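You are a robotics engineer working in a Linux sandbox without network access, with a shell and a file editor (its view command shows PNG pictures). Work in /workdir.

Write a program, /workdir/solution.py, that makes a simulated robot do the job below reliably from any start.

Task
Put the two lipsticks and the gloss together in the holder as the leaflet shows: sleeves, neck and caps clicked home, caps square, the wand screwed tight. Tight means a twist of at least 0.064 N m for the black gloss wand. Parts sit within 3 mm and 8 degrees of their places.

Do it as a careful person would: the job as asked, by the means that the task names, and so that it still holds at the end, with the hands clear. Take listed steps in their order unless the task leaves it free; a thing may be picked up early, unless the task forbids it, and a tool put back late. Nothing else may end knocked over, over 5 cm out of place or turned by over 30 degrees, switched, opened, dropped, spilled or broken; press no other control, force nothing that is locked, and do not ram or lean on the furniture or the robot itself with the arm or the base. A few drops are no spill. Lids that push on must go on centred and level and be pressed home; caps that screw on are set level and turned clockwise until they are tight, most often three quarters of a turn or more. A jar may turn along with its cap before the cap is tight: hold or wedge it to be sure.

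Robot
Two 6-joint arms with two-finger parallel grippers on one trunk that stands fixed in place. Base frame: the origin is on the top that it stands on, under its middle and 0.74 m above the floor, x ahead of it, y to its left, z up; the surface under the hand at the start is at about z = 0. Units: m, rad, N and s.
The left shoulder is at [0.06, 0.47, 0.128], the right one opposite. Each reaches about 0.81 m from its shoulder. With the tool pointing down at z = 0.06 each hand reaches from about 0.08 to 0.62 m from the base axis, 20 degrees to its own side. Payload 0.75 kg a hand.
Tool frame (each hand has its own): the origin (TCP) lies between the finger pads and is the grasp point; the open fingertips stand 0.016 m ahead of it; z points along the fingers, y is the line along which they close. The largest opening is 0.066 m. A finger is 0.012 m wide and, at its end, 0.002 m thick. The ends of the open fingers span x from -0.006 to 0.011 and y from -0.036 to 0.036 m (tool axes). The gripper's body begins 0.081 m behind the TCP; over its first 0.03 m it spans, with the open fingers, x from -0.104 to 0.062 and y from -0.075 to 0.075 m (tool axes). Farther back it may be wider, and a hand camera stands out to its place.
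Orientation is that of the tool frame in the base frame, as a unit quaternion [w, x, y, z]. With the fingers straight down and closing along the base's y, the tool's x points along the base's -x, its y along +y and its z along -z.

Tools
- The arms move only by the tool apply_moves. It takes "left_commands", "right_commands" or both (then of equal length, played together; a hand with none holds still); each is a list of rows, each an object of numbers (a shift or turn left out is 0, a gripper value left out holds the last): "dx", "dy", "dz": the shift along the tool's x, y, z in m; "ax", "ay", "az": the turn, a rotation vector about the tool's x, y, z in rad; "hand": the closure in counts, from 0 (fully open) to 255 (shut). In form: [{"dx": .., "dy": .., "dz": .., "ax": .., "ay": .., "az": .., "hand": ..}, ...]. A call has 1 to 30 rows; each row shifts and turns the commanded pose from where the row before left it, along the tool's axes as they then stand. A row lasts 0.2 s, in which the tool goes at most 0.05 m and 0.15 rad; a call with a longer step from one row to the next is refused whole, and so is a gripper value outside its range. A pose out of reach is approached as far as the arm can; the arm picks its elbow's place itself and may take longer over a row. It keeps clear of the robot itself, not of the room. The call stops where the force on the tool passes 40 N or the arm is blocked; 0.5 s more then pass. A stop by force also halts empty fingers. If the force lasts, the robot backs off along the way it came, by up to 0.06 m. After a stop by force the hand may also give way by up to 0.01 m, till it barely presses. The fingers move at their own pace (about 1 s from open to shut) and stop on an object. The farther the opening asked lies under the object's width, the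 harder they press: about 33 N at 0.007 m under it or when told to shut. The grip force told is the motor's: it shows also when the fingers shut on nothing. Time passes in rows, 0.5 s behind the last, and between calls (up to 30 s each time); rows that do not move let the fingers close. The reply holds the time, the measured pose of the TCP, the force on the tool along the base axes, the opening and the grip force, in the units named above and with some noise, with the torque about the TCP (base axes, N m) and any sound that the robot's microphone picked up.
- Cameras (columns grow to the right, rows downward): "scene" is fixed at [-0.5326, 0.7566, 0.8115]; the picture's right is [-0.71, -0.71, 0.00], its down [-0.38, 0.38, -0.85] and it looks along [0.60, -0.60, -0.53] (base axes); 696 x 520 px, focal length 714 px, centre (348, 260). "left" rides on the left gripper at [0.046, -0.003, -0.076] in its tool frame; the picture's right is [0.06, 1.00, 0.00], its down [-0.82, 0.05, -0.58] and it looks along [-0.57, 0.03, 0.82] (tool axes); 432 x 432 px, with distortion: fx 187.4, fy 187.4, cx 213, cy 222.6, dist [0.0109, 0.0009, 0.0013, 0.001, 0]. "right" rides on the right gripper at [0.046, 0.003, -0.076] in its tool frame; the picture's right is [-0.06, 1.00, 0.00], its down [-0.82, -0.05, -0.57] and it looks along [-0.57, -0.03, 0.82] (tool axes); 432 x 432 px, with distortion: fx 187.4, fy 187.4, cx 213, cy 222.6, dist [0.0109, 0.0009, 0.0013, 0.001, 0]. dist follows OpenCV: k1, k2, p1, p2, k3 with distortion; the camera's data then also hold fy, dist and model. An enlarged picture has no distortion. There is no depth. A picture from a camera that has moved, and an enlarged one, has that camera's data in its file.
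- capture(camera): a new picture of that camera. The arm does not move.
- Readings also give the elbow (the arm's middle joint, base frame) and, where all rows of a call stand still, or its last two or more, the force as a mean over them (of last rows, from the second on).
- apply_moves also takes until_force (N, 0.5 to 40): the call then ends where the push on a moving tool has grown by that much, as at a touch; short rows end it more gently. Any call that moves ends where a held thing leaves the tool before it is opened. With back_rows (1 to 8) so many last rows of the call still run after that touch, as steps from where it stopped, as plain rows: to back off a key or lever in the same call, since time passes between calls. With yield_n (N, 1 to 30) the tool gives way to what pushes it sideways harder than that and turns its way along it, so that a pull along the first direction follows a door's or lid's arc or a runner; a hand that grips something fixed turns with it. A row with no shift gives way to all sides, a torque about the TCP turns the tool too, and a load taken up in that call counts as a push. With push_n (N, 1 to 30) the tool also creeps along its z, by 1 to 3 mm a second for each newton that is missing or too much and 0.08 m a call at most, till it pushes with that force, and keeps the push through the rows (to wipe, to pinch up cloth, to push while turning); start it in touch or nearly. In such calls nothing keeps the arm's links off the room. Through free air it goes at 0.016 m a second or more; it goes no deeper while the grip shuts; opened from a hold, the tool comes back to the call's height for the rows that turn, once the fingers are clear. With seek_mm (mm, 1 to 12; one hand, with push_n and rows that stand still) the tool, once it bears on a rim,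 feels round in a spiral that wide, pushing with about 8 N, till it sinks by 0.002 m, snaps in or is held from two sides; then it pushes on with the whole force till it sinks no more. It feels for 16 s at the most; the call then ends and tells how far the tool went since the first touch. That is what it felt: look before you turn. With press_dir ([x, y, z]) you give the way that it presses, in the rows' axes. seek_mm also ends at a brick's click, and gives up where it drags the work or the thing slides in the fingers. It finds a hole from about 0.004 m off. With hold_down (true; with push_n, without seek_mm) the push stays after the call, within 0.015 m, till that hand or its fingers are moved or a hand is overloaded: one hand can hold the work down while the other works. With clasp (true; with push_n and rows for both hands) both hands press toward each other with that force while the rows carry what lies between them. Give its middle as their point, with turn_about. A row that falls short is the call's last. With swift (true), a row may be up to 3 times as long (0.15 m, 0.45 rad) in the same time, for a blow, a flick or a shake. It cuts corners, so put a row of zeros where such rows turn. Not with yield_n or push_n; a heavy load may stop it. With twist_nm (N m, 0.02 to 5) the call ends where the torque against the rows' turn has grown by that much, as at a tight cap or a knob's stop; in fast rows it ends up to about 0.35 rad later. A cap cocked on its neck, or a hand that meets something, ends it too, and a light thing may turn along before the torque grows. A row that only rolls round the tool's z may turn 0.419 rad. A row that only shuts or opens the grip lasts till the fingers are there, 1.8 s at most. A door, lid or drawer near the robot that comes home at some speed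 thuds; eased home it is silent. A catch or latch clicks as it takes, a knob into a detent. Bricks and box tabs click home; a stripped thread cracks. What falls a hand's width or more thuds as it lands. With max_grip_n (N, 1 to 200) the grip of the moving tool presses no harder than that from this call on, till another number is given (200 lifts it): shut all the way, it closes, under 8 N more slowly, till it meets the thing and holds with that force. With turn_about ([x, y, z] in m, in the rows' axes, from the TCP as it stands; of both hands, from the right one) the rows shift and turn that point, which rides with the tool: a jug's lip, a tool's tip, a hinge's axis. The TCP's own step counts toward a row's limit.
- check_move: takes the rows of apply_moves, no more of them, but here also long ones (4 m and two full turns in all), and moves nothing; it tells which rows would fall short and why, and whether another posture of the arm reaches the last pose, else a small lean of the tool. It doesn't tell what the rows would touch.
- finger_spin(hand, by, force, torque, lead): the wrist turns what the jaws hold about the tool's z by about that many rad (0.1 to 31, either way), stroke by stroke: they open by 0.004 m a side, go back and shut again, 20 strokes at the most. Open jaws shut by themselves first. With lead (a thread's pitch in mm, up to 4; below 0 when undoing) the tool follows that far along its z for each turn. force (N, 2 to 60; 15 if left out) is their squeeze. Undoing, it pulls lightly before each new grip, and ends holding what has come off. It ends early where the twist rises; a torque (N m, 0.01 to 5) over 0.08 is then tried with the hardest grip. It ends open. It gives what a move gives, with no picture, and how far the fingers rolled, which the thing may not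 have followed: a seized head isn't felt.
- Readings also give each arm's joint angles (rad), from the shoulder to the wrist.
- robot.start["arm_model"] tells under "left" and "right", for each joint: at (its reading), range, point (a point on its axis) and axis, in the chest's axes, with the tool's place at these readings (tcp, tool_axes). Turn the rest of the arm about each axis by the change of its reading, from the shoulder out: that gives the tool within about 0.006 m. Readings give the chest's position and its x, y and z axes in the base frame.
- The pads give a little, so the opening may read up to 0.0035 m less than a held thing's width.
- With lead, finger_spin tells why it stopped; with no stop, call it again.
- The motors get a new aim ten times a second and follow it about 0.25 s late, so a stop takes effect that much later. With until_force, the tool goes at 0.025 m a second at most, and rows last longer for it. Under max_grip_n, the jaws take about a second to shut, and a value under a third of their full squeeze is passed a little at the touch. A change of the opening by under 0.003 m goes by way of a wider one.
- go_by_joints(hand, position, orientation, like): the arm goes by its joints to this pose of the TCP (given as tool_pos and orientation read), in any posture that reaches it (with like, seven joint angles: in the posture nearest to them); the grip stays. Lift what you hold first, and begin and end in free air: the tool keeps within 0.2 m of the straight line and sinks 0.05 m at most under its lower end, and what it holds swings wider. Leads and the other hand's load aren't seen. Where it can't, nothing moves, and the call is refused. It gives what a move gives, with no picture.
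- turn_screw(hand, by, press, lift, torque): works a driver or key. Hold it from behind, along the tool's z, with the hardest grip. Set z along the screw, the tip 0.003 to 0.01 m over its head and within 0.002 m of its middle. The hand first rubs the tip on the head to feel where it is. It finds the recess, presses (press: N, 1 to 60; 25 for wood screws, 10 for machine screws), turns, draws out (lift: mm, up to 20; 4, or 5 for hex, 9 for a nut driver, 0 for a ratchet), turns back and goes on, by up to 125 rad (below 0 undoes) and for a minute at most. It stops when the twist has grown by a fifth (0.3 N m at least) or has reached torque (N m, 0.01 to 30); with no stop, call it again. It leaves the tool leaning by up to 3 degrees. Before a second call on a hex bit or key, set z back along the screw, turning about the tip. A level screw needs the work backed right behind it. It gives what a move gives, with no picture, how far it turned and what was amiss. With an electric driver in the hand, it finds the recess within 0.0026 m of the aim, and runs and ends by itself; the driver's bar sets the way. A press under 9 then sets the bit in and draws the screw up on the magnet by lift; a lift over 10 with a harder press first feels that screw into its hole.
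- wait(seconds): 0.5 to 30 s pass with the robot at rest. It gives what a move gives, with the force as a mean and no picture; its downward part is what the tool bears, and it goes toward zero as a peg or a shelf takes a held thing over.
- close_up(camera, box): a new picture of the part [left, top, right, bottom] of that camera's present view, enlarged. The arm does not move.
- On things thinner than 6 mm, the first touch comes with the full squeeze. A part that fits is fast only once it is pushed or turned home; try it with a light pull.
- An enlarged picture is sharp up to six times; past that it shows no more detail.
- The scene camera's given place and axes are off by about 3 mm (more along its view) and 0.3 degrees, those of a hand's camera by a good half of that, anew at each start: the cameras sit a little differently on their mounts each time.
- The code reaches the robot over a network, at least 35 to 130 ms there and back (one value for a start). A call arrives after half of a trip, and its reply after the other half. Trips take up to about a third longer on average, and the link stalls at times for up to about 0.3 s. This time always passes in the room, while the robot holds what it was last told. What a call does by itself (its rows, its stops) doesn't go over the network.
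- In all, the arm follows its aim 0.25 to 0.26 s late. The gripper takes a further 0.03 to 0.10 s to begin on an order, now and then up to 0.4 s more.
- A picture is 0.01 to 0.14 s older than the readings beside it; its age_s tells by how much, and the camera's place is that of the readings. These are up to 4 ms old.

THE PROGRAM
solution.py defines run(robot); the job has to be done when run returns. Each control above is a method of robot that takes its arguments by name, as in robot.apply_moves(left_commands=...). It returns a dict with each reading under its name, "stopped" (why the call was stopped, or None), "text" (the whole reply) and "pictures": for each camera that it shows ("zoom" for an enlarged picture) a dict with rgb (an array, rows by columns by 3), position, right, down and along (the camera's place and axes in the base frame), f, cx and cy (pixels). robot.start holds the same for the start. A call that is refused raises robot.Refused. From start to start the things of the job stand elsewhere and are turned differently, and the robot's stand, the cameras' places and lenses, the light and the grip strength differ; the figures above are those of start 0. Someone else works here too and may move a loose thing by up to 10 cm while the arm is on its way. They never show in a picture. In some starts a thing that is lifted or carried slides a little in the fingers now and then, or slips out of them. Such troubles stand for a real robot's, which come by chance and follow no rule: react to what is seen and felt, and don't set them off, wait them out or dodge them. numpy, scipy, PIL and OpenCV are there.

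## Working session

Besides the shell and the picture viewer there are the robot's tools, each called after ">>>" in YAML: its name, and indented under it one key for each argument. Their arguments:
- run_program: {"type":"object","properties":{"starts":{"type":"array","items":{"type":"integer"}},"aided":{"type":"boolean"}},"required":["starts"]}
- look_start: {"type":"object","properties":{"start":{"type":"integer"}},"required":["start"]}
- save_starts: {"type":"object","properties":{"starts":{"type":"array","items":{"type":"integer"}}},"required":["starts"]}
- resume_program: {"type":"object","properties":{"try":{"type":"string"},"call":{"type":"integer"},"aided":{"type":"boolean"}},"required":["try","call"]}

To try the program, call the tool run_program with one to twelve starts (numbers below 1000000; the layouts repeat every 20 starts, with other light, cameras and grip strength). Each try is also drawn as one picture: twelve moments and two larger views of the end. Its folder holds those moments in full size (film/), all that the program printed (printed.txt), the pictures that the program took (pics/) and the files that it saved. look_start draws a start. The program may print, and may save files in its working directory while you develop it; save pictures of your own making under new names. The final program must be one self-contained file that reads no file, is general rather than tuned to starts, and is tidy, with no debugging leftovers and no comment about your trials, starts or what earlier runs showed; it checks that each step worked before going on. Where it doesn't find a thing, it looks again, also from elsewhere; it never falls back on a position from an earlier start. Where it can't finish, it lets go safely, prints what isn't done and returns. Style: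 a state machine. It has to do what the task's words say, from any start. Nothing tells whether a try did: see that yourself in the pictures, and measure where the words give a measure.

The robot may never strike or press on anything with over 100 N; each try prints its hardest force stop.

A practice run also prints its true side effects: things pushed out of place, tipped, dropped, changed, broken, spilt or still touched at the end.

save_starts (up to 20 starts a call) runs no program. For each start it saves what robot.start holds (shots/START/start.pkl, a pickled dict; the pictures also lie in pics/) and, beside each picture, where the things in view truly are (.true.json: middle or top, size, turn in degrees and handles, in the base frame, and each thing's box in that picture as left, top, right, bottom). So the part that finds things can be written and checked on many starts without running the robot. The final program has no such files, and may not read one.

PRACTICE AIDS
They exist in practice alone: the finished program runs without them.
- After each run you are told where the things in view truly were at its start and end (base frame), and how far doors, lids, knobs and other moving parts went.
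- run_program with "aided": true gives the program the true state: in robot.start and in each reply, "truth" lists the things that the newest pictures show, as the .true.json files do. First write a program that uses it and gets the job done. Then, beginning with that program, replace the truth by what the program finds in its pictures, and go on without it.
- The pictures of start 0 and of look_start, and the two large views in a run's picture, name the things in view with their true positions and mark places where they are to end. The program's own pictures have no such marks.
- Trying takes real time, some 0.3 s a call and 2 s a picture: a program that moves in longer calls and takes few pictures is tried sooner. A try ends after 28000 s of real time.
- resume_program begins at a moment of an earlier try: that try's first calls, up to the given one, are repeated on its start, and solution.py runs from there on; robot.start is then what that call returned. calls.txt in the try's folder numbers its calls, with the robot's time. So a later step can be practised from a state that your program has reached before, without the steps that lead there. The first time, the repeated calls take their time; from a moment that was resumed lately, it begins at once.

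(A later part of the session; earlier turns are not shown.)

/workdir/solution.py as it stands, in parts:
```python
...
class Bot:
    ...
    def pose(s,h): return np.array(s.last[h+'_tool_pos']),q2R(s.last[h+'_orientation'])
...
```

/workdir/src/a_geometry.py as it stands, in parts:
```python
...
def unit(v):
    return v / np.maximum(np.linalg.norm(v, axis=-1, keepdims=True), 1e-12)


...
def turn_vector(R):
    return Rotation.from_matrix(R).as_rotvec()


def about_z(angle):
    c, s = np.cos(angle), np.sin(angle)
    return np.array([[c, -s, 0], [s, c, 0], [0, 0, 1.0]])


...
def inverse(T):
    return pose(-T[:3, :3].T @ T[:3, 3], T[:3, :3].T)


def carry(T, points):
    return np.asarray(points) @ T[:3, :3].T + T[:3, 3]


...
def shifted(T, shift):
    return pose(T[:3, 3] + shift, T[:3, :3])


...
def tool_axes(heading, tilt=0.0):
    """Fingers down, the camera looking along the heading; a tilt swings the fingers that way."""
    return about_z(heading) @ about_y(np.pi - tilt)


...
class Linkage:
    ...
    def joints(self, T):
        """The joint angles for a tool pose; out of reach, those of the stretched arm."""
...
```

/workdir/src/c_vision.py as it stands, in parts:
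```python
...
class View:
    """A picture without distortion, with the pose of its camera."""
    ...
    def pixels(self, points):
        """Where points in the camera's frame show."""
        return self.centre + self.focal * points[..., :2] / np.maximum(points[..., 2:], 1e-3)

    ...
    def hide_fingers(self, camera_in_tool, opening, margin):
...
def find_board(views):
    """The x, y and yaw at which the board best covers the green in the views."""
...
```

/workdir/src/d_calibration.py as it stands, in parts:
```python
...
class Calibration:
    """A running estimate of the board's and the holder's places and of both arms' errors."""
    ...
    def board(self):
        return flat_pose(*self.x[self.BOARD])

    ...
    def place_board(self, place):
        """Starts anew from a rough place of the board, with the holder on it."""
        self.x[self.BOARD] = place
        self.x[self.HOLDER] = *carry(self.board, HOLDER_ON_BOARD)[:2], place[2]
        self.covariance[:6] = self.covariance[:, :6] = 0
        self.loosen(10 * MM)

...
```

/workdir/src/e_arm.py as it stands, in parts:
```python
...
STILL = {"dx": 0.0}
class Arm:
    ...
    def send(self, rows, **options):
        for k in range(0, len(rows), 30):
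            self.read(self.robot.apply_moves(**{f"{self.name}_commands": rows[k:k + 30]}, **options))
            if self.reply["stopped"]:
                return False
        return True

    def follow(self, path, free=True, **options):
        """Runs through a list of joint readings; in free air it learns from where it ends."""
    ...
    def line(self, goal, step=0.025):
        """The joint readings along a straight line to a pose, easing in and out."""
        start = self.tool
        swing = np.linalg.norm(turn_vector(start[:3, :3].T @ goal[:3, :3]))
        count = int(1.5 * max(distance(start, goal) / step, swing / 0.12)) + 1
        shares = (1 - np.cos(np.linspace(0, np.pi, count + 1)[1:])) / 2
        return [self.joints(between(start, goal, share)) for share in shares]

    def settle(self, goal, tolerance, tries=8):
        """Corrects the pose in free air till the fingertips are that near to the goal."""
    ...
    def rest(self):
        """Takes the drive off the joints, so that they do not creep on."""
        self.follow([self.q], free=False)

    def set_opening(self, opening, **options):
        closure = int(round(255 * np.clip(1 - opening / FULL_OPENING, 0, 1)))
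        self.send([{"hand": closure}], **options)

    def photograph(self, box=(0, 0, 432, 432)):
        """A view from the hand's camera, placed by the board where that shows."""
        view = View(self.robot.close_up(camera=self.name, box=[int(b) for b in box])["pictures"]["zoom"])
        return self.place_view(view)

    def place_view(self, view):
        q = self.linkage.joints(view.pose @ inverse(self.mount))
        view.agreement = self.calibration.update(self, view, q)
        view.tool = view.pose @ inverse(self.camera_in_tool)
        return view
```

View /workdir/shots/9/pics/000_scene.png

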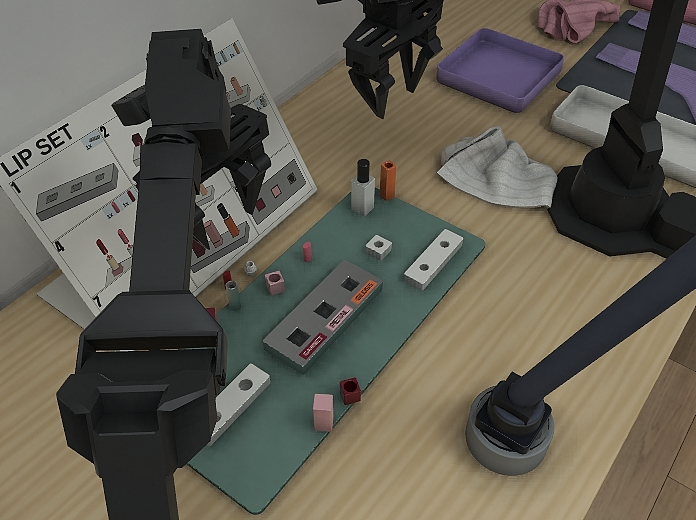

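```bash
cd /workdir; cat > mk.sh <<'E'
#!/bin/bash
# mk.sh [experiment files]: builds solution.py
cd /workdir
if [ $# -eq 0 ]; then cat src/[a-z]_*.py > solution.py; else cat src/[a-y]_*.py "$@" > solution.py; fi
python3 -m py_compile solution.py && wc -l solution.py
E
chmod +x mk.sh
cat > dev/xbase.py <<'E'


import pickle, time
np.set_printoptions(precision=2, suppress=True, linewidth=200)
LOG = []
def setup(robot):
    cal = Calibration()
    arms = {h: Arm(robot, h, cal) for h in ("left", "right")}
    views = [View(robot.start["pictures"][c]) for c in ("left", "right", "scene")]
    for a, v in zip(arms.values(), views): v.hide_fingers(a.mount, a.opening, 3 * MM)
    cal.place_board(find_board(views))
    for a, v in zip(arms.values(), views): a.place_view(v)
    return cal, arms
def go(arm, T, step=0.04):
    return arm.follow(arm.line(T, step))
def err(arm, T):
    M = arm.tool
    return np.r_[(carry(M, FINGER_TIP) - carry(T, FINGER_TIP)) / MM, turn_vector(M[:3, :3] @ T[:3, :3].T) / DEG]
E
cat > dev/ex5.py <<'E'
def run(robot):
    cal, arms = setup(robot)
    L, R = arms["left"], arms["right"]
    go(R, pose((0.27, -0.45, 0.22), tool_axes(0)))
    for p, h, t in (((0.2, 0.1, 0.16), 0, 0), ((0.25, 0.16, 0.14), -60, 0), ((0.3, 0.08, 0.12), -90, 10), ((0.22, 0.2, 0.10), -20, 0), ((0.33,0.2,0.12),-120,-15)):
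        T = pose(p, tool_axes(h * DEG, t * DEG))
        go(L, T); print("go", err(L, T), L.reply["time_s"])
        q = L.joints(T)
        for k in range(4):
            L.follow([q]); print("  ", err(L, T), (L.q - q) / DEG)
        v = L.photograph(); print("  agree", np.array(v.agreement), err(L, T))
        L.settle(T, 0.3 * MM)
        T2 = shifted(T, (0, 0, -0.035))
        L.follow(L.line(T2, 0.01)); print("  down", err(L, T2), (L.q - L.joints(T2)) / DEG)
        for k in range(5):
            T2 = shifted(T2, (0, 0, -0.002))
            L.follow([L.joints(T2)]); print("  step", err(L, T2), (L.q - L.joints(T2)) / DEG)
        L.follow(L.line(T, 0.01)); print("  up", err(L, T), (L.q - L.joints(T)) / DEG)
E
./mk.sh dev/xbase.py dev/ex5.py
```

```text
633 solution.py
```

>>> run_program:
  starts: [9]
  aided: true

```text
start 9: the program ran to its end; ended at 108 s after 100 calls; force stops 0; side effects: none; picture: runs/007_start9/film.png
truly, at the start (base frame, m): garnet lipstick case middle [0.188, 0.07, 0.02], turned -36.0 degrees; garnet lipstick bullet middle [0.444, 0.023, 0.018], turned 106.0 degrees; petal lipstick case middle [0.383, -0.012, 0.02], turned -32.0 degrees; petal lipstick bullet middle [0.381, -0.084, 0.026], turned 132.0 degrees; coral gloss tube middle [0.365, -0.273, 0.041], turned 158.0 degrees; gold twist sleeve middle [0.416, 0.268, 0.024], turned 42.0 degrees; garnet lipstick cap middle [0.396, 0.107, 0.034], turned -46.0 degrees; silver twist sleeve middle [0.407, 0.048, 0.032], turned -87.0 degrees; petal lipstick cap middle [0.191, 0.121, 0.034], turned 122.0 degrees; white wiper neck middle [0.436, -0.017, 0.011], turned -164.0 degrees; black gloss wand middle [0.38, -0.225, 0.06], turned 90.0 degrees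; steel lipstick holder middle [0.29, -0.01, 0.019], turned -90.0 degrees; green work board middle [0.3, -0.01, 0.035], turned -90.0 degrees; lip set leaflet middle [0.565, -0.01, 0.133], turned -90.0 degrees; white wash cloth middle [0.255, -0.442, 0.019]
truly, at the end (base frame, m): garnet lipstick case middle [0.188, 0.07, 0.02], turned -36.0 degrees; garnet lipstick bullet middle [0.444, 0.023, 0.018], turned 106.0 degrees; petal lipstick case middle [0.383, -0.012, 0.02], turned -32.0 degrees; petal lipstick bullet middle [0.381, -0.084, 0.026], turned 132.0 degrees; coral gloss tube middle [0.365, -0.273, 0.041], turned 158.0 degrees; gold twist sleeve middle [0.416, 0.268, 0.024], turned 42.0 degrees; garnet lipstick cap middle [0.396, 0.107, 0.034], turned -46.0 degrees; silver twist sleeve middle [0.407, 0.048, 0.032], turned -87.0 degrees; petal lipstick cap middle [0.191, 0.121, 0.034], turned 122.0 degrees; white wiper neck middle [0.436, -0.017, 0.011], turned -164.0 degrees; black gloss wand middle [0.38, -0.225, 0.06], turned 90.0 degrees; white wash cloth middle [0.255, -0.442, 0.019]; steel lipstick holder middle [0.29, -0.01, 0.019], turned -90.0 degrees; green work board middle [0.3, -0.01, 0.035], turned -90.0 degrees; lip set leaflet middle [0.565, -0.01, 0.133], turned -90.0 degrees; lilac tray middle [0.39, -0.705, 0.018], turned -90.0 degrees
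ep [-0.13 -0.22  0.22  0.03  0.1   0.04] [ 0.    0.06 -0.13  0.06  0.16  0.04]
  step [ 0.46 -0.76  0.65 -0.27 -0.23  0.19] [ 0.04 -0.12  0.09 -0.06 -0.34  0.22]
  step [-0.22  0.18  0.68 -0.04  0.01  0.18] [ 0.01 -0.12  0.05  0.01  0.03  0.19]
  step [-0.39  0.55 -0.45  0.14  0.01  0.2 ] [ 0.05 -0.02  0.11 -0.12  0.    0.3 ]
  step [ 0.02  0.72 -1.45  0.38  0.06 -0.19] [ 0.01  0.23 -0.1  -0.18  0.22 -0.09]
  up [ 0.19 -0.45 -1.38  0.21 -0.03 -0.14] [ 0.07  0.27 -0.16 -0.14  0.04 -0.03]
go [ 0.01 -1.88 -0.03 -0.12  0.08 -0.46] 71.3
   [-0.27  0.1  -0.3  -0.12 -0.15  0.37] [ 0.07 -0.14  0.22 -0.07 -0.26  0.48]
   [ 0.39 -0.47 -0.03 -0.24  0.09 -0.09] [-0.16  0.01 -0.    0.22 -0.16 -0.35]
   [-0.36 -0.93  0.1  -0.09  0.2   0.01] [-0.01  0.12 -0.15  0.24  0.06 -0.1 ]
   [-0.13 -0.03 -0.69 -0.25 -0.14 -0.08] [ 0.02 -0.14  0.31  0.01 -0.45 -0.07]
  agree [0.88 0.6  1.  ] [-0.04  0.42 -0.7  -0.25 -0.12 -0.18]
  down [ 1.14 -0.85  1.    0.01 -0.31  0.06] [ 0.08  0.02 -0.25 -0.32  0.09  0.32]
  step [ 0.68 -1.09  0.1  -0.16  0.17 -0.03] [-0.16  0.17 -0.23  0.27  0.01 -0.34]
  step [-0.5   0.38 -0.23 -0.03  0.14 -0.01] [-0.05 -0.04  0.11  0.16 -0.02 -0.14]
  step [-0.17 -0.51  0.72  0.03 -0.46 -0.32] [ 0.36 -0.15  0.02 -0.49 -0.07  0.32]
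  step [-0.21 -0.06 -0.   -0.15 -0.1   0.04] [ 0.05 -0.12  0.15 -0.01 -0.21  0.1 ]
  step [-0.2   0.18 -0.04  0.13  0.2   0.05] [-0.06  0.1  -0.11  0.13  0.22 -0.09]
  up [-0.67  0.9  -0.58  0.28  0.4  -0.09] [-0.11  0.15 -0.04  0.22  0.33 -0.3 ]
go [-0.17  0.03  0.57 -0.23 -0.09  0.18] 90.0
   [ 0.01 -0.14  0.49 -0.13 -0.03  0.19] [-0.03 -0.06 -0.03  0.08  0.    0.13]
   [ 0.11 -0.24  0.39 -0.13 -0.03  0.19] [-0.03 -0.03 -0.05  0.08 -0.    0.13]
   [-0.04 -0.16  0.41 -0.1   0.13  0.2 ] [-0.08  0.02 -0.14  0.19  0.13  0.03]
   [-0.11 -0.08  0.29 -0.19  0.07  0.09] [-0.08 -0.08  0.01  0.17 -0.04 -0.03]
  agree [0.93 0.69 1.  ] [-0.65 -0.73  0.16 -0.32  0.04  0.13]
  down [-1.02 -0.69  0.26 -0.08  0.28 -0.14] [ 0.04 -0.01 -0.09  0.29  0.15 -0.26]
  step [-0.48 -0.68  0.45 -0.18  0.21 -0.03] [-0.03 -0.03 -0.1   0.29  0.07 -0.21]
  step [ 0.06 -0.29 -0.38 -0.34 -0.23  0.28] [-0.01 -0.14  0.25  0.02 -0.44  0.37]
  step [-0.82  0.36 -0.54  0.01  0.15 -0.07] [ 0.01 -0.04  0.16  0.11 -0.05 -0.1 ]
  step [-0.71  0.1  -0.22  0.11  0.23 -0.2 ] [ 0.03  0.04 -0.01  0.11  0.15 -0.26]
  step [ 0.13 -1.41 -0.24 -0.15  0.04 -0.31] [ 0.06  0.1  -0.13  0.1  -0.14 -0.27]
  up [-0.8   1.48 -1.83  0.26 -0.03  0.34] [ 0.04  0.01  0.4  -0.15 -0.12  0.47]
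```

```bash
cd /workdir; head -42 runs/007_start9/printed.txt; head -12 runs/007_start9/calls.txt
```

```text
go [ 0.23 -0.7   8.01 -0.85 -0.66  0.01] 6.1
   [ 0.18  0.3   4.97 -0.98 -0.44  0.05] [-0.   -0.96  0.32 -0.07 -0.43  0.06]
   [ 0.17  1.01 -0.23 -0.07 -0.08  0.07] [-0.05 -0.22  0.34 -0.06 -0.21  0.03]
   [ 0.45 -0.13 -0.69  0.16  0.04  0.05] [-0.04  0.19 -0.12 -0.02  0.09  0.02]
   [ 0.24  0.01 -0.39  0.28  0.04  0.05] [-0.    0.22 -0.22 -0.06  0.27  0.06]
  agree [0.92 0.72 0.96] [ 1.72  0.04 -0.06  0.33 -0.09 -0.55]
  down [ 0.59 -0.52 -0.07  0.05 -0.08  0.2 ] [-0.01  0.14 -0.18 -0.09  0.06  0.22]
  step [-0.14 -0.38 -0.98 -0.18 -0.1  -0.11] [ 0.05 -0.03  0.23 -0.03 -0.41 -0.04]
  step [-0.9   0.5  -0.76  0.17  0.02 -0.1 ] [ 0.12  0.02  0.13 -0.04  0.02  0.03]
  step [ 0.15 -0.18  0.04 -0.07  0.01  0.03] [-0.03 -0.   -0.01  0.04 -0.05 -0.01]
  step [ 0.31  0.03  0.51 -0.06 -0.11  0.05] [ 0.   -0.08  0.01 -0.09 -0.02  0.08]
  step [ 0.12  0.43  1.4  -0.05 -0.11  0.07] [ 0.01 -0.21  0.01 -0.09  0.11  0.11]
  up [-0.29 -1.   -3.59  0.35  0.14 -0.29] [ 0.09  0.55 -0.04  0.01 -0.14 -0.2 ]
go [ 1.4   0.53  0.2   0.04 -0.01  0.27] 28.5
   [ 0.14  0.5  -0.54  0.05  0.24  0.12] [-0.17  0.08  0.01  0.19  0.08 -0.1 ]
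   [-0.95  0.01 -0.57  0.27  0.14  0.12] [ 0.14  0.15 -0.07 -0.02  0.22  0.26]
   [-0.6   0.45  0.57  0.27 -0.12  0.11] [ 0.18 -0.04 -0.06 -0.25  0.27  0.37]
   [ 0.9  -0.54  0.45 -0.32 -0.21  0.13] [-0.07 -0.11  0.05 -0.01 -0.31  0.06]
  agree [0.92 0.81 0.82] [ 0.83 -1.06  0.43 -0.38 -0.22  0.12]
  down [ 0.32  0.45  1.   -0.04 -0.09  0.08] [-0.05 -0.17  0.01 -0.06  0.08  0.06]
  step [ 0.41  0.12 -0.24 -0.03  0.15  0.11] [-0.15  0.07 -0.04  0.16  0.02 -0.11]
  step [ 0.7  -0.32  1.5  -0.03 -0.1   0.02] [-0.03 -0.06 -0.24 -0.08  0.21  0.02]
  step [ 0.05  0.54 -0.98 -0.08  0.03 -0.19] [-0.09 -0.03  0.25  0.07 -0.27 -0.31]
  step [-0.02  0.84 -0.74  0.29  0.22 -0.19] [-0.09  0.17 -0.07  0.04  0.26 -0.29]
  step [ 0.54 -0.14  0.39 -0.12 -0.08 -0.06] [-0.06 -0.06 -0.01 -0.01 -0.08 -0.11]
  up [-0.1   0.27 -1.32  0.41  0.02  0.11] [ 0.11  0.26 -0.06 -0.21  0.16  0.28]
go [-0.67  0.05  0.93 -0.35  0.02  0.02] 49.0
   [ 0.53  0.98  0.45  0.24 -0.19  0.11] [ 0.02 -0.07 -0.01 -0.34  0.15  0.25]
   [-0.9  -0.42  0.41 -0.01  0.04  0.09] [ 0.12 -0.04 -0.01  0.01  0.05  0.21]
   [0.17 0.81 0.51 0.14 0.05 0.08] [-0.05 -0.05 -0.05 -0.06  0.23  0.07]
   [0.27 0.71 0.51 0.14 0.05 0.08] [-0.06 -0.02 -0.09 -0.06  0.24  0.07]
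  agree [0.91 0.74 1.  ] [0.22 0.3  0.55 0.12 0.09 0.16]
  down [0.72 0.96 0.02 0.02 0.12 0.19] [-0.18 -0.03  0.03  0.09  0.08 -0.02]
  step [-0.13 -0.22  0.22  0.03  0.1   0.04] [ 0.    0.06 -0.13  0.06  0.16  0.04]
  step [ 0.46 -0.76  0.65 -0.27 -0.23  0.19] [ 0.04 -0.12  0.09 -0.06 -0.34  0.22]
  step [-0.22  0.18  0.68 -0.04  0.01  0.18] [ 0.01 -0.12  0.05  0.01  0.03  0.19]
  step [-0.39  0.55 -0.45  0.14  0.01  0.2 ] [ 0.05 -0.02  0.11 -0.12  0.    0.3 ]
  step [ 0.02  0.72 -1.45  0.38  0.06 -0.19] [ 0.01  0.23 -0.1  -0.18  0.22 -0.09]
  up [ 0.19 -0.45 -1.38  0.21 -0.03 -0.14] [ 0.07  0.27 -0.16 -0.14  0.04 -0.03]
go [ 0.01 -1.88 -0.03 -0.12  0.08 -0.46] 71.3
   [-0.27  0.1  -0.3  -0.12 -0.15  0.37] [ 0.07 -0.14  0.22 -0.07 -0.26  0.48]
   [ 0.39 -0.47 -0.03 -0.24  0.09 -0.09] [-0.16  0.01 -0.    0.22 -0.16 -0.35]
1 4.1 s apply_moves
2 6.1 s apply_moves
3 6.9 s apply_moves
4 7.8 s apply_moves
5 8.6 s apply_moves
6 9.4 s apply_moves
7 9.6 s close_up
8 10.6 s apply_moves
9 11.7 s apply_moves
10 12.5 s apply_moves
11 13.3 s apply_moves
12 14.2 s apply_moves
```

```bash
cd /workdir/dev; python3 -c "
import pickle,numpy as np
np.set_printoptions(precision=3,suppress=True,linewidth=200)
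st=pickle.load(open('../shots/9/start.pkl','rb'))
for k,v in st.items():
    if k not in('pictures','arm_model','text'): print(k,v)
print({k:v for k,v in st['pictures']['left'].items() if k!='rgb'})
o=pickle.load(open('../runs/006_start9/steps.pkl','rb'))
for r in o[:64]: print('%.2f'%r[0],np.degrees(r[1]-o[0][1]),np.degrees(r[2]-r[1]),np.degrees(r[3]-r[2]))
"
```

```text
stopped None
time_s 0.0
left_tool_pos [0.3434, 0.0886, 0.2528]
left_orientation [-0.004, 0.0, 1.0, 0.005]
left_ft_force [-0.3, 0.9, -0.6]
left_ft_torque [-0.01, 0.01, 0.01]
left_width 0.066
left_grip_force 0.0
left_joint angles [0.932, 0.476, 0.0, 0.808, 0.0, 1.873, 0.93]
left_elbow [0.1748, 0.313, 0.3662]
right_tool_pos [0.3043, -0.182, 0.2828]
right_orientation [-0.002, 0.0, 1.0, -0.004]
right_ft_force [-0.4, -0.3, 1.3]
right_ft_torque [-0.02, 0.06, 0.03]
right_width 0.0662
right_grip_force 0.0
right_joint angles [0.867, 0.089, 0.0, 1.279, 0.0, 1.785, 0.867]
right_elbow [0.1132, -0.4038, 0.4228]
chest position [-0.0001, -0.0, 0.1282]
chest axes [[1.0, 0.0, 0.0], [0.0, 1.0, 0.0], [0.0, 0.0, 1.0]]
{'position': array([0.297, 0.086, 0.33 ]), 'right': array([-0.059,  0.998,  0.011]), 'down': array([0.821, 0.042, 0.569]), 'along': array([ 0.567,  0.043, -0.822]), 'f': 187.4, 'cx': 213.0, 'cy': 222.6, 'fy': 187.4, 'dist': array([0.011, 0.001, 0.001, 0.001, 0.   ]), 'model': 'radial', 'age_s': 0.018}
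0.00 [0. 0. 0. 0. 0. 0.] [-0.021 -0.15   0.26  -0.183  0.37   0.594] [-0.053 -0.092  0.106  0.069 -0.069 -0.03 ]
-0.20 [-0.24 -0.72 -0.52 -0.28 -0.28 -0.28] [ 0.272  0.546  0.548 -0.118  0.165  0.592] [-0.105 -0.068 -0.006  0.111  0.014 -0.148]
-0.40 [-0.48 -1.44 -1.04 -0.56 -0.56 -0.56] [ 0.242  1.242  0.31  -0.11   0.237  0.163] [-0.007 -0.044 -0.05  -0.017 -0.007  0.045]
-0.60 [-0.72 -2.16 -1.56 -0.84 -0.84 -0.84] [ 0.284  1.556  0.614 -0.178  0.062  0.394] [-0.039  0.075 -0.121  0.044  0.162 -0.135]
-0.80 [-0.96 -2.88 -2.08 -1.12 -1.12 -1.12] [ 0.194  1.979 -0.018  0.033  0.482  0.337] [ 0.005 -0.029  0.057 -0.116  0.022  0.029]
-1.00 [-1.2 -3.6 -2.6 -1.4 -1.4 -1.4] [ 0.364  1.651  0.467 -0.064  0.351  0.176] [-0.039  0.045 -0.022 -0.025  0.032  0.069]
-1.00 [-1.2 -3.6 -2.6 -1.4 -1.4 -1.4] [ 0.273  1.498  0.411 -0.05   0.397  0.189] [-0.006 -0.031  0.034 -0.039 -0.014  0.057]
-0.95 [-1.14 -3.42 -2.47 -1.33 -1.33 -1.33] [ 0.236  1.277  0.275 -0.178 -0.035  0.151] [-0.029  0.01   0.04   0.019  0.062  0.024]
-0.90 [-1.08 -3.24 -2.34 -1.26 -1.26 -1.26] [ 0.176  1.095  0.11  -0.248 -0.068  0.08 ] [-0.029  0.012 -0.04   0.018  0.025  0.025]
-0.85 [-1.02 -3.06 -2.21 -1.19 -1.19 -1.19] [ 0.103  0.868  0.012 -0.159 -0.114  0.089] [-0.016 -0.056  0.043  0.031  0.    -0.054]
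-0.80 [-0.96 -2.88 -2.08 -1.12 -1.12 -1.12] [-0.009  0.666 -0.099 -0.093  0.318 -0.012] [ 0.036 -0.034  0.024 -0.105 -0.043 -0.022]
-0.75 [-0.9  -2.7  -1.95 -1.05 -1.05 -1.05] [-0.025  0.463 -0.129 -0.243  0.086 -0.028] [-0.008 -0.011 -0.076 -0.024  0.061 -0.077]
-0.70 [-0.84 -2.52 -1.82 -0.98 -0.98 -0.98] [-0.074  0.274 -0.226 -0.314 -0.008 -0.087] [-0.019 -0.002  0.006 -0.023  0.085 -0.088]
-0.65 [-0.78 -2.34 -1.69 -0.91 -0.91 -0.91] [-0.046  0.097 -0.308 -0.316 -0.04  -0.076] [-0.049 -0.004 -0.042  0.023  0.104 -0.169]
-0.60 [-0.72 -2.16 -1.56 -0.84 -0.84 -0.84] [-0.045  0.009 -0.458 -0.396 -0.024 -0.23 ] [ 0.004 -0.097  0.035  0.033  0.019 -0.084]
-0.55 [-0.66 -1.98 -1.43 -0.77 -0.77 -0.77] [ 0.009 -0.041 -0.282 -0.363  0.294 -0.157] [ 0.004  0.002 -0.042  0.159  0.031 -0.113]
-0.50 [-0.6 -1.8 -1.3 -0.7 -0.7 -0.7] [-0.054 -0.176 -0.446 -0.269  0.223 -0.245] [ 0.007  0.072 -0.008 -0.005  0.033  0.02 ]
-0.45 [-0.54 -1.62 -1.17 -0.63 -0.63 -0.63] [-0.089 -0.271 -0.562 -0.102  0.15  -0.313] [-0.018 -0.013 -0.022  0.044  0.036  0.018]
-0.40 [-0.48 -1.44 -1.04 -0.56 -0.56 -0.56] [-0.095 -0.444 -0.336 -0.195  0.04  -0.325] [ 0.044  0.037 -0.092  0.068  0.075 -0.04 ]
-0.35 [-0.42 -1.26 -0.91 -0.49 -0.49 -0.49] [-0.126 -0.339 -0.503 -0.298  0.049  0.001] [ 0.014 -0.018 -0.054  0.1   -0.003 -0.093]
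-0.30 [-0.36 -1.08 -0.78 -0.42 -0.42 -0.42] [-0.059 -0.375 -0.467 -0.304 -0.082 -0.054] [-0.056  0.01   0.008  0.036  0.058  0.006]
-0.25 [-0.3  -0.9  -0.65 -0.35 -0.35 -0.35] [ 0.028 -0.416 -0.351 -0.322 -0.127  0.02 ] [ 0.027 -0.015  0.049 -0.016  0.032 -0.022]
-0.20 [-0.24 -0.72 -0.52 -0.28 -0.28 -0.28] [ 0.004 -0.341 -0.136 -0.347 -0.063 -0.125] [-0.009 -0.041  0.106 -0.06  -0.101  0.052]
-0.15 [-0.18 -0.54 -0.39 -0.21 -0.21 -0.21] [-0.064 -0.269 -0.04  -0.196 -0.195 -0.118] [-0.001  0.109 -0.121  0.005  0.075 -0.024]
-0.10 [-0.12 -0.36 -0.26 -0.14 -0.14 -0.14] [-0.102 -0.256 -0.135 -0.283 -0.168 -0.163] [-0.024 -0.027  0.017  0.022 -0.021 -0.049]
-0.05 [-0.06 -0.18 -0.13 -0.07 -0.07 -0.07] [-0.065 -0.383 -0.235 -0.276 -0.236 -0.253] [ 0.051  0.034 -0.014 -0.055  0.091 -0.029]
0.00 [0. 0. 0. 0. 0. 0.] [ 0.053 -0.541 -0.117 -0.366 -0.252 -0.143] [-0.012  0.012 -0.033 -0.035  0.037 -0.095]
0.05 [0.06 0.18 0.13 0.07 0.07 0.07] [ 0.06  -0.329 -0.257 -0.474  0.108  0.222] [-0.079  0.022 -0.023  0.118  0.008 -0.129]
0.10 [0.12 0.36 0.26 0.14 0.14 0.14] [-0.034 -0.47  -0.316 -0.14   0.026  0.175] [-0.045 -0.018  0.021  0.     0.02  -0.095]
0.15 [0.18 0.54 0.39 0.21 0.21 0.21] [-0.084 -0.473 -0.285 -0.224 -0.059  0.117] [-0.055  0.034 -0.083  0.014  0.035 -0.107]
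0.20 [0.24 0.72 0.52 0.28 0.28 0.28] [-0.101 -0.521 -0.062 -0.237 -0.043 -0.025] [ 0.017 -0.04   0.08  -0.043 -0.051 -0.034]
0.25 [0.3  0.9  0.65 0.35 0.35 0.35] [-0.002 -0.377 -0.126 -0.402 -0.101  0.077] [-0.028  0.037  0.014  0.052  0.052 -0.092]
0.30 [0.36 1.08 0.78 0.42 0.42 0.42] [-0.066 -0.322 -0.319 -0.074 -0.084 -0.051] [ 0.034 -0.083  0.077 -0.059 -0.035 -0.034]
0.30 [0.36 1.08 0.78 0.42 0.42 0.42] [-0.051 -0.351 -0.216 -0.074 -0.159 -0.036] [ 0.018 -0.055 -0.027  0.055  0.04  -0.049]
0.25 [0.3  0.9  0.65 0.35 0.35 0.35] [ 0.038 -0.223  0.018 -0.088 -0.064  0.075] [-0.011 -0.003 -0.13   0.024  0.072 -0.09 ]
0.20 [0.24 0.72 0.52 0.28 0.28 0.28] [ 0.055 -0.018  0.111  0.059  0.104  0.091] [ 0.033  0.087 -0.093 -0.053  0.089 -0.036]
0.15 [0.18 0.54 0.39 0.21 0.21 0.21] [ 0.156  0.158  0.247 -0.033  0.165  0.224] [-0.008  0.091 -0.099 -0.005 -0.017 -0.099]
0.10 [0.12 0.36 0.26 0.14 0.14 0.14] [ 0.21   0.356  0.189 -0.283  0.23   0.331] [-0.003  0.073 -0.026  0.028 -0.012 -0.136]
0.05 [0.06 0.18 0.13 0.07 0.07 0.07] [ 0.117  0.529  0.271 -0.132  0.277  0.237] [ 0.093  0.08  -0.035 -0.053  0.011  0.028]
-0.00 [ 0.  0.  0. -0.  0.  0.] [ 0.08   0.702  0.178 -0.135  0.331  0.219] [ 0.076  0.087 -0.041  0.02   0.027  0.001]
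-0.05 [-0.06 -0.18 -0.13 -0.07 -0.07 -0.07] [ 0.158  0.865  0.273 -0.129  0.045  0.317] [ 0.057  0.104 -0.12   0.027  0.096 -0.026]
-0.10 [-0.12 -0.36 -0.26 -0.14 -0.14 -0.14] [ 0.223  1.047  0.05  -0.13   0.219  0.4  ] [-0.062 -0.012 -0.054  0.098 -0.008 -0.04 ]
-0.15 [-0.18 -0.54 -0.39 -0.21 -0.21 -0.21] [ 0.234  1.234  0.148 -0.131  0.068  0.539] [-0.013 -0.02  -0.023  0.054  0.042 -0.108]
-0.20 [-0.24 -0.72 -0.52 -0.28 -0.28 -0.28] [ 0.198  1.371  0.328 -0.14   0.044  0.053] [-0.032  0.024 -0.073  0.019  0.136 -0.011]
-0.25 [-0.3  -0.9  -0.65 -0.35 -0.35 -0.35] [ 0.072  1.427  0.177 -0.037 -0.129 -0.068] [-0.017  0.033 -0.077 -0.014  0.149 -0.049]
-0.30 [-0.36 -1.08 -0.78 -0.42 -0.42 -0.42] [ 0.15   1.673  0.086 -0.216  0.164  0.051] [-0.035 -0.033  0.028  0.063  0.041 -0.098]
-0.35 [-0.42 -1.26 -0.91 -0.49 -0.49 -0.49] [ 0.167  1.712  0.039 -0.128  0.228  0.074] [ 0.008 -0.064  0.034  0.046 -0.067 -0.051]
-0.40 [-0.48 -1.44 -1.04 -0.56 -0.56 -0.56] [ 0.169  1.805  0.004 -0.04   0.226  0.083] [-0.049  0.023 -0.03   0.027  0.005 -0.104]
-0.45 [-0.54 -1.62 -1.17 -0.63 -0.63 -0.63] [ 0.22   1.649  0.161 -0.271  0.102  0.18 ] [-0.04   0.072 -0.057  0.098  0.083 -0.132]
-0.50 [-0.6 -1.8 -1.3 -0.7 -0.7 -0.7] [ 0.233  1.807 -0.186 -0.181  0.347  0.196] [ 0.007 -0.134  0.133  0.079 -0.091 -0.078]
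-0.55 [-0.66 -1.98 -1.43 -0.77 -0.77 -0.77] [ 0.131  1.52   0.034 -0.059 -0.017  0.098] [ 0.054  0.046  0.043 -0.087 -0.058  0.033]
-0.60 [-0.72 -2.16 -1.56 -0.84 -0.84 -0.84] [ 0.225  1.709 -0.076 -0.068  0.2    0.208] [-0.037 -0.077  0.054 -0.009  0.024 -0.007]
-0.65 [-0.78 -2.34 -1.69 -0.91 -0.91 -0.91] [ 0.257  1.814 -0.129 -0.239  0.432  0.381] [-0.009 -0.002  0.065 -0.054 -0.023 -0.11 ]
-0.70 [-0.84 -2.52 -1.82 -0.98 -0.98 -0.98] [ 0.316  1.951 -0.023 -0.243  0.484  0.35 ] [-0.008 -0.075  0.089  0.02  -0.005 -0.009]
-0.75 [-0.9  -2.7  -1.95 -1.05 -1.05 -1.05] [ 0.298  1.557  0.041 -0.193  0.137  0.45 ] [-0.045  0.099 -0.131  0.04   0.067 -0.039]
-0.80 [-0.96 -2.88 -2.08 -1.12 -1.12 -1.12] [ 0.301  1.74   0.071 -0.032  0.225  0.452] [ 0.012  0.038 -0.032 -0.051  0.049  0.029]
-0.85 [-1.02 -3.06 -2.21 -1.19 -1.19 -1.19] [ 0.185  1.879 -0.029 -0.107  0.392  0.464] [-0.04  -0.035  0.084  0.094 -0.048 -0.143]
-0.90 [-1.08 -3.24 -2.34 -1.26 -1.26 -1.26] [0.185 1.435 0.116 0.04  0.095 0.209] [ 0.02  -0.042 -0.046  0.017 -0.082 -0.104]
-0.95 [-1.14 -3.42 -2.47 -1.33 -1.33 -1.33] [ 0.24   1.595  0.224 -0.047  0.193  0.142] [ 0.025 -0.022 -0.023  0.002 -0.11   0.033]
-1.00 [-1.2 -3.6 -2.6 -1.4 -1.4 -1.4] [ 0.32   1.716  0.347 -0.295  0.147  0.265] [ 0.005  0.037 -0.132  0.091  0.007 -0.02 ]
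-1.00 [-1.2 -3.6 -2.6 -1.4 -1.4 -1.4] [ 0.157  1.49   0.259 -0.1    0.144  0.186] [-0.004 -0.023 -0.044 -0.105  0.01   0.059]
-1.00 [-1.2 -3.6 -2.6 -1.4 -1.4 -1.4] [ 0.123  1.443  0.17  -0.092  0.122  0.298] [ 0.029 -0.091  0.046  0.002  0.031 -0.167]
-1.00 [-1.2 -3.6 -2.6 -1.4 -1.4 -1.4] [ 0.2    1.378  0.144 -0.176  0.129  0.381] [-0.047 -0.026  0.014  0.086 -0.033 -0.25 ]
-1.00 [-1.2 -3.6 -2.6 -1.4 -1.4 -1.4] [ 0.111  1.338  0.077 -0.073  0.16   0.173] [ 0.041 -0.043  0.082 -0.017 -0.063 -0.042]
```

```bash
cd /workdir; sed -i 's/^FRICTION = .*/FRICTION = np.array([0.13, 0.4, 0.24, 0.08, 0.1, 0.12]) * DEG/' src/e_arm.py
cat >> dev/xbase.py <<'E'
TRUTH = {}
def note(reply):
    for t in reply.get("truth", []): TRUTH[t["name"]] = t
def find(name):
    return [t for n, t in TRUTH.items() if all(w in n for w in name.split())][0]
def brief(name):
    t = find(name); return f"{name}: {np.array(t['centre'])*1000} yaw {t['yaw']} tilt {t['tilt']} z {t['foot_top_z']}"
def shot(arm, box=(0, 0, 432, 432), tag="", cal=True):
    r = arm.robot.close_up(camera=arm.name, box=[int(b) for b in box]); note(r)
    v = View(r["pictures"]["zoom"])
    if cal: arm.place_view(v)
    LOG.append(dict(tag=tag, pic=r["pictures"]["zoom"], truth=r.get("truth"), arm=arm.name, pose=v.pose, tool=arm.tool, opening=arm.opening, holder=arm.calibration.holder, board=arm.calibration.board))
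    return v
def save(): pickle.dump(LOG, open("log.pkl", "wb"))
def warm(cal, arms):
    B = cal.board[:3, 3]
    for h, s in (("right", -1), ("left", 1)):
        a = arms[h]
        for p, hd in (((-0.12, 0.08, 0.17), 0), ((-0.05, 0.17, 0.15), -60), ((-0.02, 0.2, 0.15), -110)):
            go(a, pose(B + np.multiply(p, (1, s, 1)), tool_axes(s * hd * DEG))); shot(a, tag="warm")
        go(a, pose((0.27, 0.42 * s, 0.22), tool_axes(0)))
def travel(arm, T, z=0.15):
    M = arm.tool
    path = []
    if M[2, 3] < z - 0.005: go(arm, shifted(M, (0, 0, z - M[2, 3])), 0.02)
    go(arm, shifted(T, (0, 0, max(0, z - T[2, 3]))))
    go(arm, T, 0.02)
def tip_pose(p, R): return pose(np.array(p) - R @ FINGER_TIP, R)
def say(arm, tag):
    r = arm.reply; n = arm.name
    extra = [l for l in r["text"].split("\n") if not l.startswith(("left_", "right_", "time_s", "chest"))]
    print(tag, "tip", carry(arm.tool, FINGER_TIP) / MM, "w %.1f g %.1f" % (arm.opening / MM, r[n + "_grip_force"]), "F", r[n + "_ft_force"], "t", r["time_s"], r["stopped"], extra)
def grab(arm, name, heading, below, tilt=0, grip=200, width=None):
    t = find(name); c = np.array(t["centre"]); top = t["foot_top_z"][1]
    T = tip_pose((c[0], c[1], top - below * MM), tool_axes(heading * DEG, tilt * DEG))
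    arm.set_opening(t["size"][0] + 0.014)
    above = shifted(T, (0, 0, below * MM + 0.008))
    travel(arm, above); arm.settle(above, 0.6 * MM, 4)
    go(arm, T, 0.01); arm.settle(T, 0.6 * MM, 4); say(arm, "at " + name)
    G = inverse(arm.tool) @ pose((c[0], c[1], t["foot_top_z"][0]), about_z(heading * DEG))
    G[1, 3] = 0
    arm.set_opening(0, max_grip_n=grip); say(arm, "shut")
    go(arm, shifted(arm.tool, (0, 0, 0.07)), 0.02); say(arm, "lifted")
    shot(arm, (143, 180, 283, 320), "held " + name, cal=False); print(brief(name), "expected foot", (arm.tool @ G)[:3, 3] / MM)
    return G
def pocket(cal, k): return carry(cal.holder, (0, k * POCKET_PITCH * MM, HOLDER_TOP))
def watch(arm, point, heading):
    R = tool_axes(heading * DEG, 25 * DEG)
    cam = pose((0, 0, 0), R) @ arm.camera_in_tool
    T = pose(point - 0.21 * (about_z(heading * DEG) @ unit(np.array([1, 0, -0.35]))) - cam[:3, 3], R)
    travel(arm, T)
def peek(arm, point, tag, half=45):
    u = View.pixels(type("V", (), dict(centre=np.array([213, 222.6]), focal=187.4)), carry(inverse(arm.tool @ arm.camera_in_tool), point))
    u = np.clip(u, half, 432 - half)
    return shot(arm, (u[0] - half, u[1] - half, u[0] + half, u[1] + half), tag, cal=False)
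E
cat > dev/ex6.py <<'E'
def run(robot):
    note(robot.start)
    cal, arms = setup(robot); L, R = arms["left"], arms["right"]
    warm(cal, arms)
    print("holder", cal.x[3:6] * 1000)
    G = grab(L, "garnet case", -36, 8)
    P = pocket(cal, 1)
    watch(R, P + (0, 0, 0.02), 90)
    T = pose(P + (0, 0, 0.004), about_z(0)) @ inverse(G)
    travel(L, shifted(T, (0, 0, 0.02))); shot(L, (113, 130, 313, 330), "over")
    P = pocket(cal, 1); T = pose(P + (0, 0, 0.004), about_z(0)) @ inverse(G)
    go(L, T, 0.01); L.settle(T, 0.5 * MM); print(err(L, T)); peek(R, P, "above"); print(brief("garnet case"))
    for k in range(9):
        T = shifted(T, (0, 0, -0.003))
        L.follow([L.joints(T)], free=False); print(err(L, T), L.reply["left_ft_force"], (L.tool @ G)[:3, 3] / MM)
        if err(L, T)[2] > 4: break
    say(L, "down"); peek(R, P, "down"); print(brief("garnet case"))
    L.rest(); L.set_opening(0.036); say(L, "open"); peek(R, P, "open"); print(brief("garnet case"))
    go(L, shifted(L.tool, (0, 0, 0.08)), 0.02); peek(R, P, "left"); print(brief("garnet case"))
    G = grab(L, "gold sleeve", 0, 10)
    t = find("garnet case"); P = pocket(cal, 1); P[2] = t["foot_top_z"][1]
    T = pose(P + (0, 0, 0.004), about_z(0)) @ inverse(G)
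    travel(L, shifted(T, (0, 0, 0.02))); shot(L, (113, 130, 313, 330), "over")
    P[:2] = pocket(cal, 1)[:2]; T = pose(P + (0, 0, 0.004), about_z(0)) @ inverse(G)
    go(L, T, 0.01); L.settle(T, 0.5 * MM); print(err(L, T)); peek(R, P, "above"); print(brief("gold sleeve"))
    for k in range(12):
        T = shifted(T, (0, 0, -0.003))
        L.follow([L.joints(T)], free=False); print(err(L, T), L.reply["left_ft_force"], (L.tool @ G)[:3, 3] / MM, "sound" in L.reply["text"])
        if err(L, T)[2] > 4: break
    say(L, "down"); peek(R, P, "down"); print(brief("gold sleeve"))
    L.send([STILL] * 5, push_n=15, seek_mm=3); say(L, "seek"); peek(R, P, "seek"); print(brief("gold sleeve"))
    L.set_opening(0.03); say(L, "open"); peek(R, P, "open"); print(brief("gold sleeve"))
    save()
E
./mk.sh dev/xbase.py dev/ex6.py
```

```text
703 solution.py
```

>>> run_program:
  starts: [9]
  aided: true

```text
start 9: the program ran to its end; ended at 122 s after 87 calls; force stops 5, the hardest at 49 N; side effects: lip holder is still touched; picture: runs/008_start9/film.png
truly, at the start (base frame, m): garnet lipstick case middle [0.188, 0.07, 0.02], turned -36.0 degrees; garnet lipstick bullet middle [0.444, 0.023, 0.018], turned 106.0 degrees; petal lipstick case middle [0.383, -0.012, 0.02], turned -32.0 degrees; petal lipstick bullet middle [0.381, -0.084, 0.026], turned 132.0 degrees; coral gloss tube middle [0.365, -0.273, 0.041], turned 158.0 degrees; gold twist sleeve middle [0.416, 0.268, 0.024], turned 42.0 degrees; garnet lipstick cap middle [0.396, 0.107, 0.034], turned -46.0 degrees; silver twist sleeve middle [0.407, 0.048, 0.032], turned -87.0 degrees; petal lipstick cap middle [0.191, 0.121, 0.034], turned 122.0 degrees; white wiper neck middle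 [0.436, -0.017, 0.011], turned -164.0 degrees; black gloss wand middle [0.38, -0.225, 0.06], turned 90.0 degrees; steel lipstick holder middle [0.29, -0.01, 0.019], turned -90.0 degrees; green work board middle [0.3, -0.01, 0.035], turned -90.0 degrees; lip set leaflet middle [0.565, -0.01, 0.133], turned -90.0 degrees; white wash cloth middle [0.255, -0.442, 0.019]
truly, at the end (base frame, m): garnet lipstick case middle [0.322, 0.023, 0.042], turned 3.0 degrees; garnet lipstick bullet middle [0.444, 0.023, 0.018], turned 106.0 degrees; petal lipstick case middle [0.383, -0.012, 0.02], turned -32.0 degrees; petal lipstick bullet middle [0.381, -0.084, 0.026], turned 132.0 degrees; coral gloss tube middle [0.365, -0.273, 0.041], turned 158.0 degrees; gold twist sleeve middle [0.294, 0.064, 0.054], turned 40.0 degrees; garnet lipstick cap middle [0.396, 0.107, 0.034], turned -46.0 degrees; silver twist sleeve middle [0.407, 0.048, 0.032], turned -87.0 degrees; petal lipstick cap middle [0.191, 0.121, 0.034], turned 122.0 degrees; white wiper neck middle [0.436, -0.017, 0.011], turned -164.0 degrees; black gloss wand middle [0.38, -0.225, 0.06], turned 90.0 degrees; green work board middle [0.3, -0.01, 0.035], turned -90.0 degrees; steel lipstick holder middle [0.29, -0.01, 0.019], turned -90.0 degrees; lip set leaflet middle [0.565, -0.01, 0.133], turned -90.0 degrees; white wash cloth middle [0.255, -0.442, 0.019]
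rdest at 49 N', 'stopped in row 1 (left hand): the force on the tool passed its limit at 49 N (the readings are from after the stop) (hand on the other arm); the commanded pose is now the measured one']
garnet case: [298.  34.  97.] yaw 1.0 tilt 7 z [0.083, 0.11]
open tip [304.29  24.7  154.55] w 36.3 g 0.0 F [-0.3, 0.9, -5.4] t 75.0 None ["left joints allow a turn about the tool's z of: [4.014, -1.92]", 'heard: thud', 'stops so far: 4, the hardest at 49 N']
garnet case: [323.  23.  42.] yaw 3.0 tilt 0 z [0.03, 0.054]
garnet case: [323.  23.  42.] yaw 3.0 tilt 0 z [0.03, 0.054]
at gold sleeve tip [415.98 268.11  37.36] w 30.3 g 0.0 F [2.2, -1.2, -3.6] t 91.4 None ["left joints allow a turn about the tool's z of: [3.491, -2.443]", 'stops so far: 4, the hardest at 49 N']
shut tip [415.72 268.22  37.57] w 14.8 g 26.1 F [-1.4, 0.1, 0.3] t 92.7 None ["left joints allow a turn about the tool's z of: [3.491, -2.443]", 'stops so far: 4, the hardest at 49 N']
lifted tip [413.88 269.15 103.97] w 14.8 g 25.7 F [0.3, -0.4, -6.7] t 94.5 None ["left joints allow a turn about the tool's z of: [3.491, -2.443]", 'stops so far: 4, the hardest at 49 N']
gold sleeve: [414. 272.  91.] yaw 46.0 tilt 1 z [0.066, 0.115] expected foot [413.52 269.42  66.62]
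[ 1.33 -2.96 10.99 -1.53 -0.65  0.51]
gold sleeve: [288.  45.  94.] yaw 46.0 tilt 2 z [0.069, 0.118]
[ 2.92 -3.54 13.39 -1.89 -0.78  0.18] [2.3, -3.9, 18.7] [290.11  40.18  68.41] False
down tip [289.58  41.4  105.74] w 14.8 g 26.6 F [2.3, -3.9, 18.7] t 109.3 None ["left joints allow a turn about the tool's z of: [4.014, -1.92]", 'stops so far: 5, the hardest at 49 N']
gold sleeve: [290.  44.  93.] yaw 46.0 tilt 2 z [0.069, 0.117]
seek tip [295.76  56.62  60.57] w 14.8 g 26.0 F [-0.3, 0.2, 1.1] t 120.4 stopped in row 5 (left hand): it sank and bears again, or is held from two sides; the commanded pose is now the measured one ["left joints allow a turn about the tool's z of: [4.014, -1.92]", 'the left tool went since the first touch: [0.0065, 0.0121, -0.0451]', 'stops so far: 5, the hardest at 49 N', 'stopped in row 5 (left hand): it sank and bears again, or is held from two sides; the commanded pose is now the measured one']
gold sleeve: [295.  61.  54.] yaw 41.0 tilt 8 z [0.029, 0.08]
open tip [295.99  56.77  60.54] w 29.8 g 0.0 F [3.1, -6.9, 1.4] t 122.0 None ["left joints allow a turn about the tool's z of: [4.014, -1.92]", 'stops so far: 5, the hardest at 49 N']
gold sleeve: [294.  64.  54.] yaw 40.0 tilt 0 z [0.03, 0.078]
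```

View /workdir/runs/008_start9/film.png

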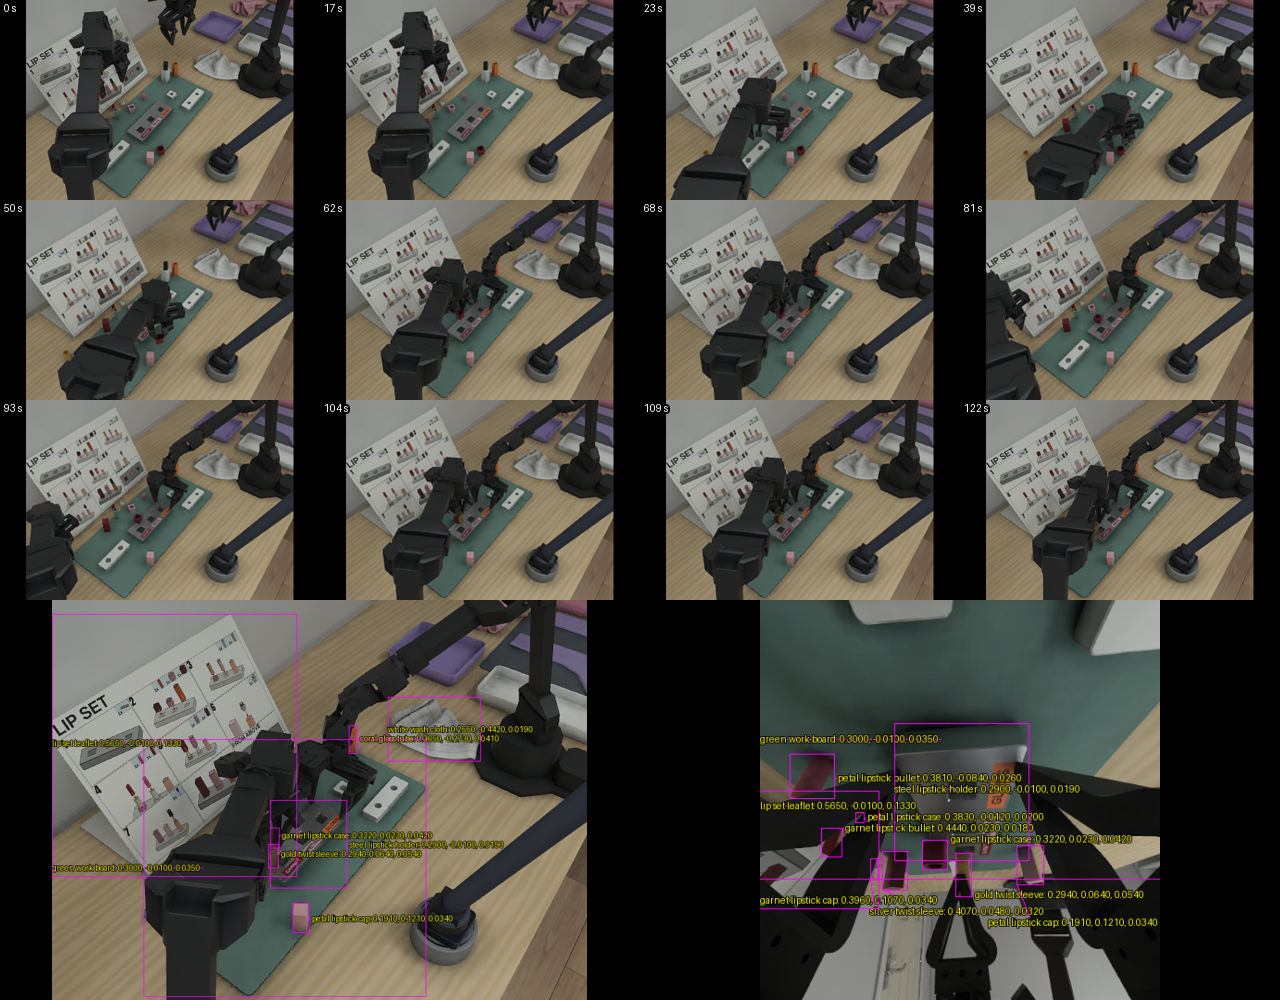

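```bash
cd /workdir; head -12 runs/008_start9/printed.txt | cut -c1-260
```

```text
holder [286.74 -13.04   3.62]
at garnet case tip [188.1   70.61  23.3 ] w 35.8 g 0.0 F [0.7, -1.6, -5.9] t 46.8 None ["left joints allow a turn about the tool's z of: [3.665, -2.269]"]
shut tip [188.09  70.27  23.91] w 21.4 g 25.9 F [1.4, -4.4, 0.5] t 47.8 None ["left joints allow a turn about the tool's z of: [3.665, -2.269]"]
lifted tip [187.21  70.8   93.86] w 21.4 g 26.3 F [-0.7, -0.6, -6.9] t 49.6 None ["left joints allow a turn about the tool's z of: [3.665, -2.269]"]
garnet case: [190.  74.  90.] yaw -36.0 tilt 0 z [0.078, 0.102] expected foot [187.46  70.65  78.56]
[  8.73 -13.26  52.48  -6.94  -2.57   0.56]
garnet case: [298.  34.  97.] yaw 1.0 tilt 7 z [0.083, 0.111]
[  9.78 -13.68  55.1   -7.15  -2.93   0.7 ] [-0.1, 0.4, -0.1] [297.24  29.42  86.25]
down tip [296.17  31.26 101.4 ] w 21.4 g 26.0 F [-0.1, 0.4, -0.1] t 72.8 stopped in row 1 (left hand): the force on the tool passed its limit at 49 N (the readings are from after the stop) (hand on the other arm); the commanded pose is now the measured one ["l
garnet case: [298.  34.  97.] yaw 1.0 tilt 7 z [0.083, 0.11]
open tip [304.29  24.7  154.55] w 36.3 g 0.0 F [-0.3, 0.9, -5.4] t 75.0 None ["left joints allow a turn about the tool's z of: [4.014, -1.92]", 'heard: thud', 'stops so far: 4, the hardest at 49 N']
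garnet case: [323.  23.  42.] yaw 3.0 tilt 0 z [0.03, 0.054]
```

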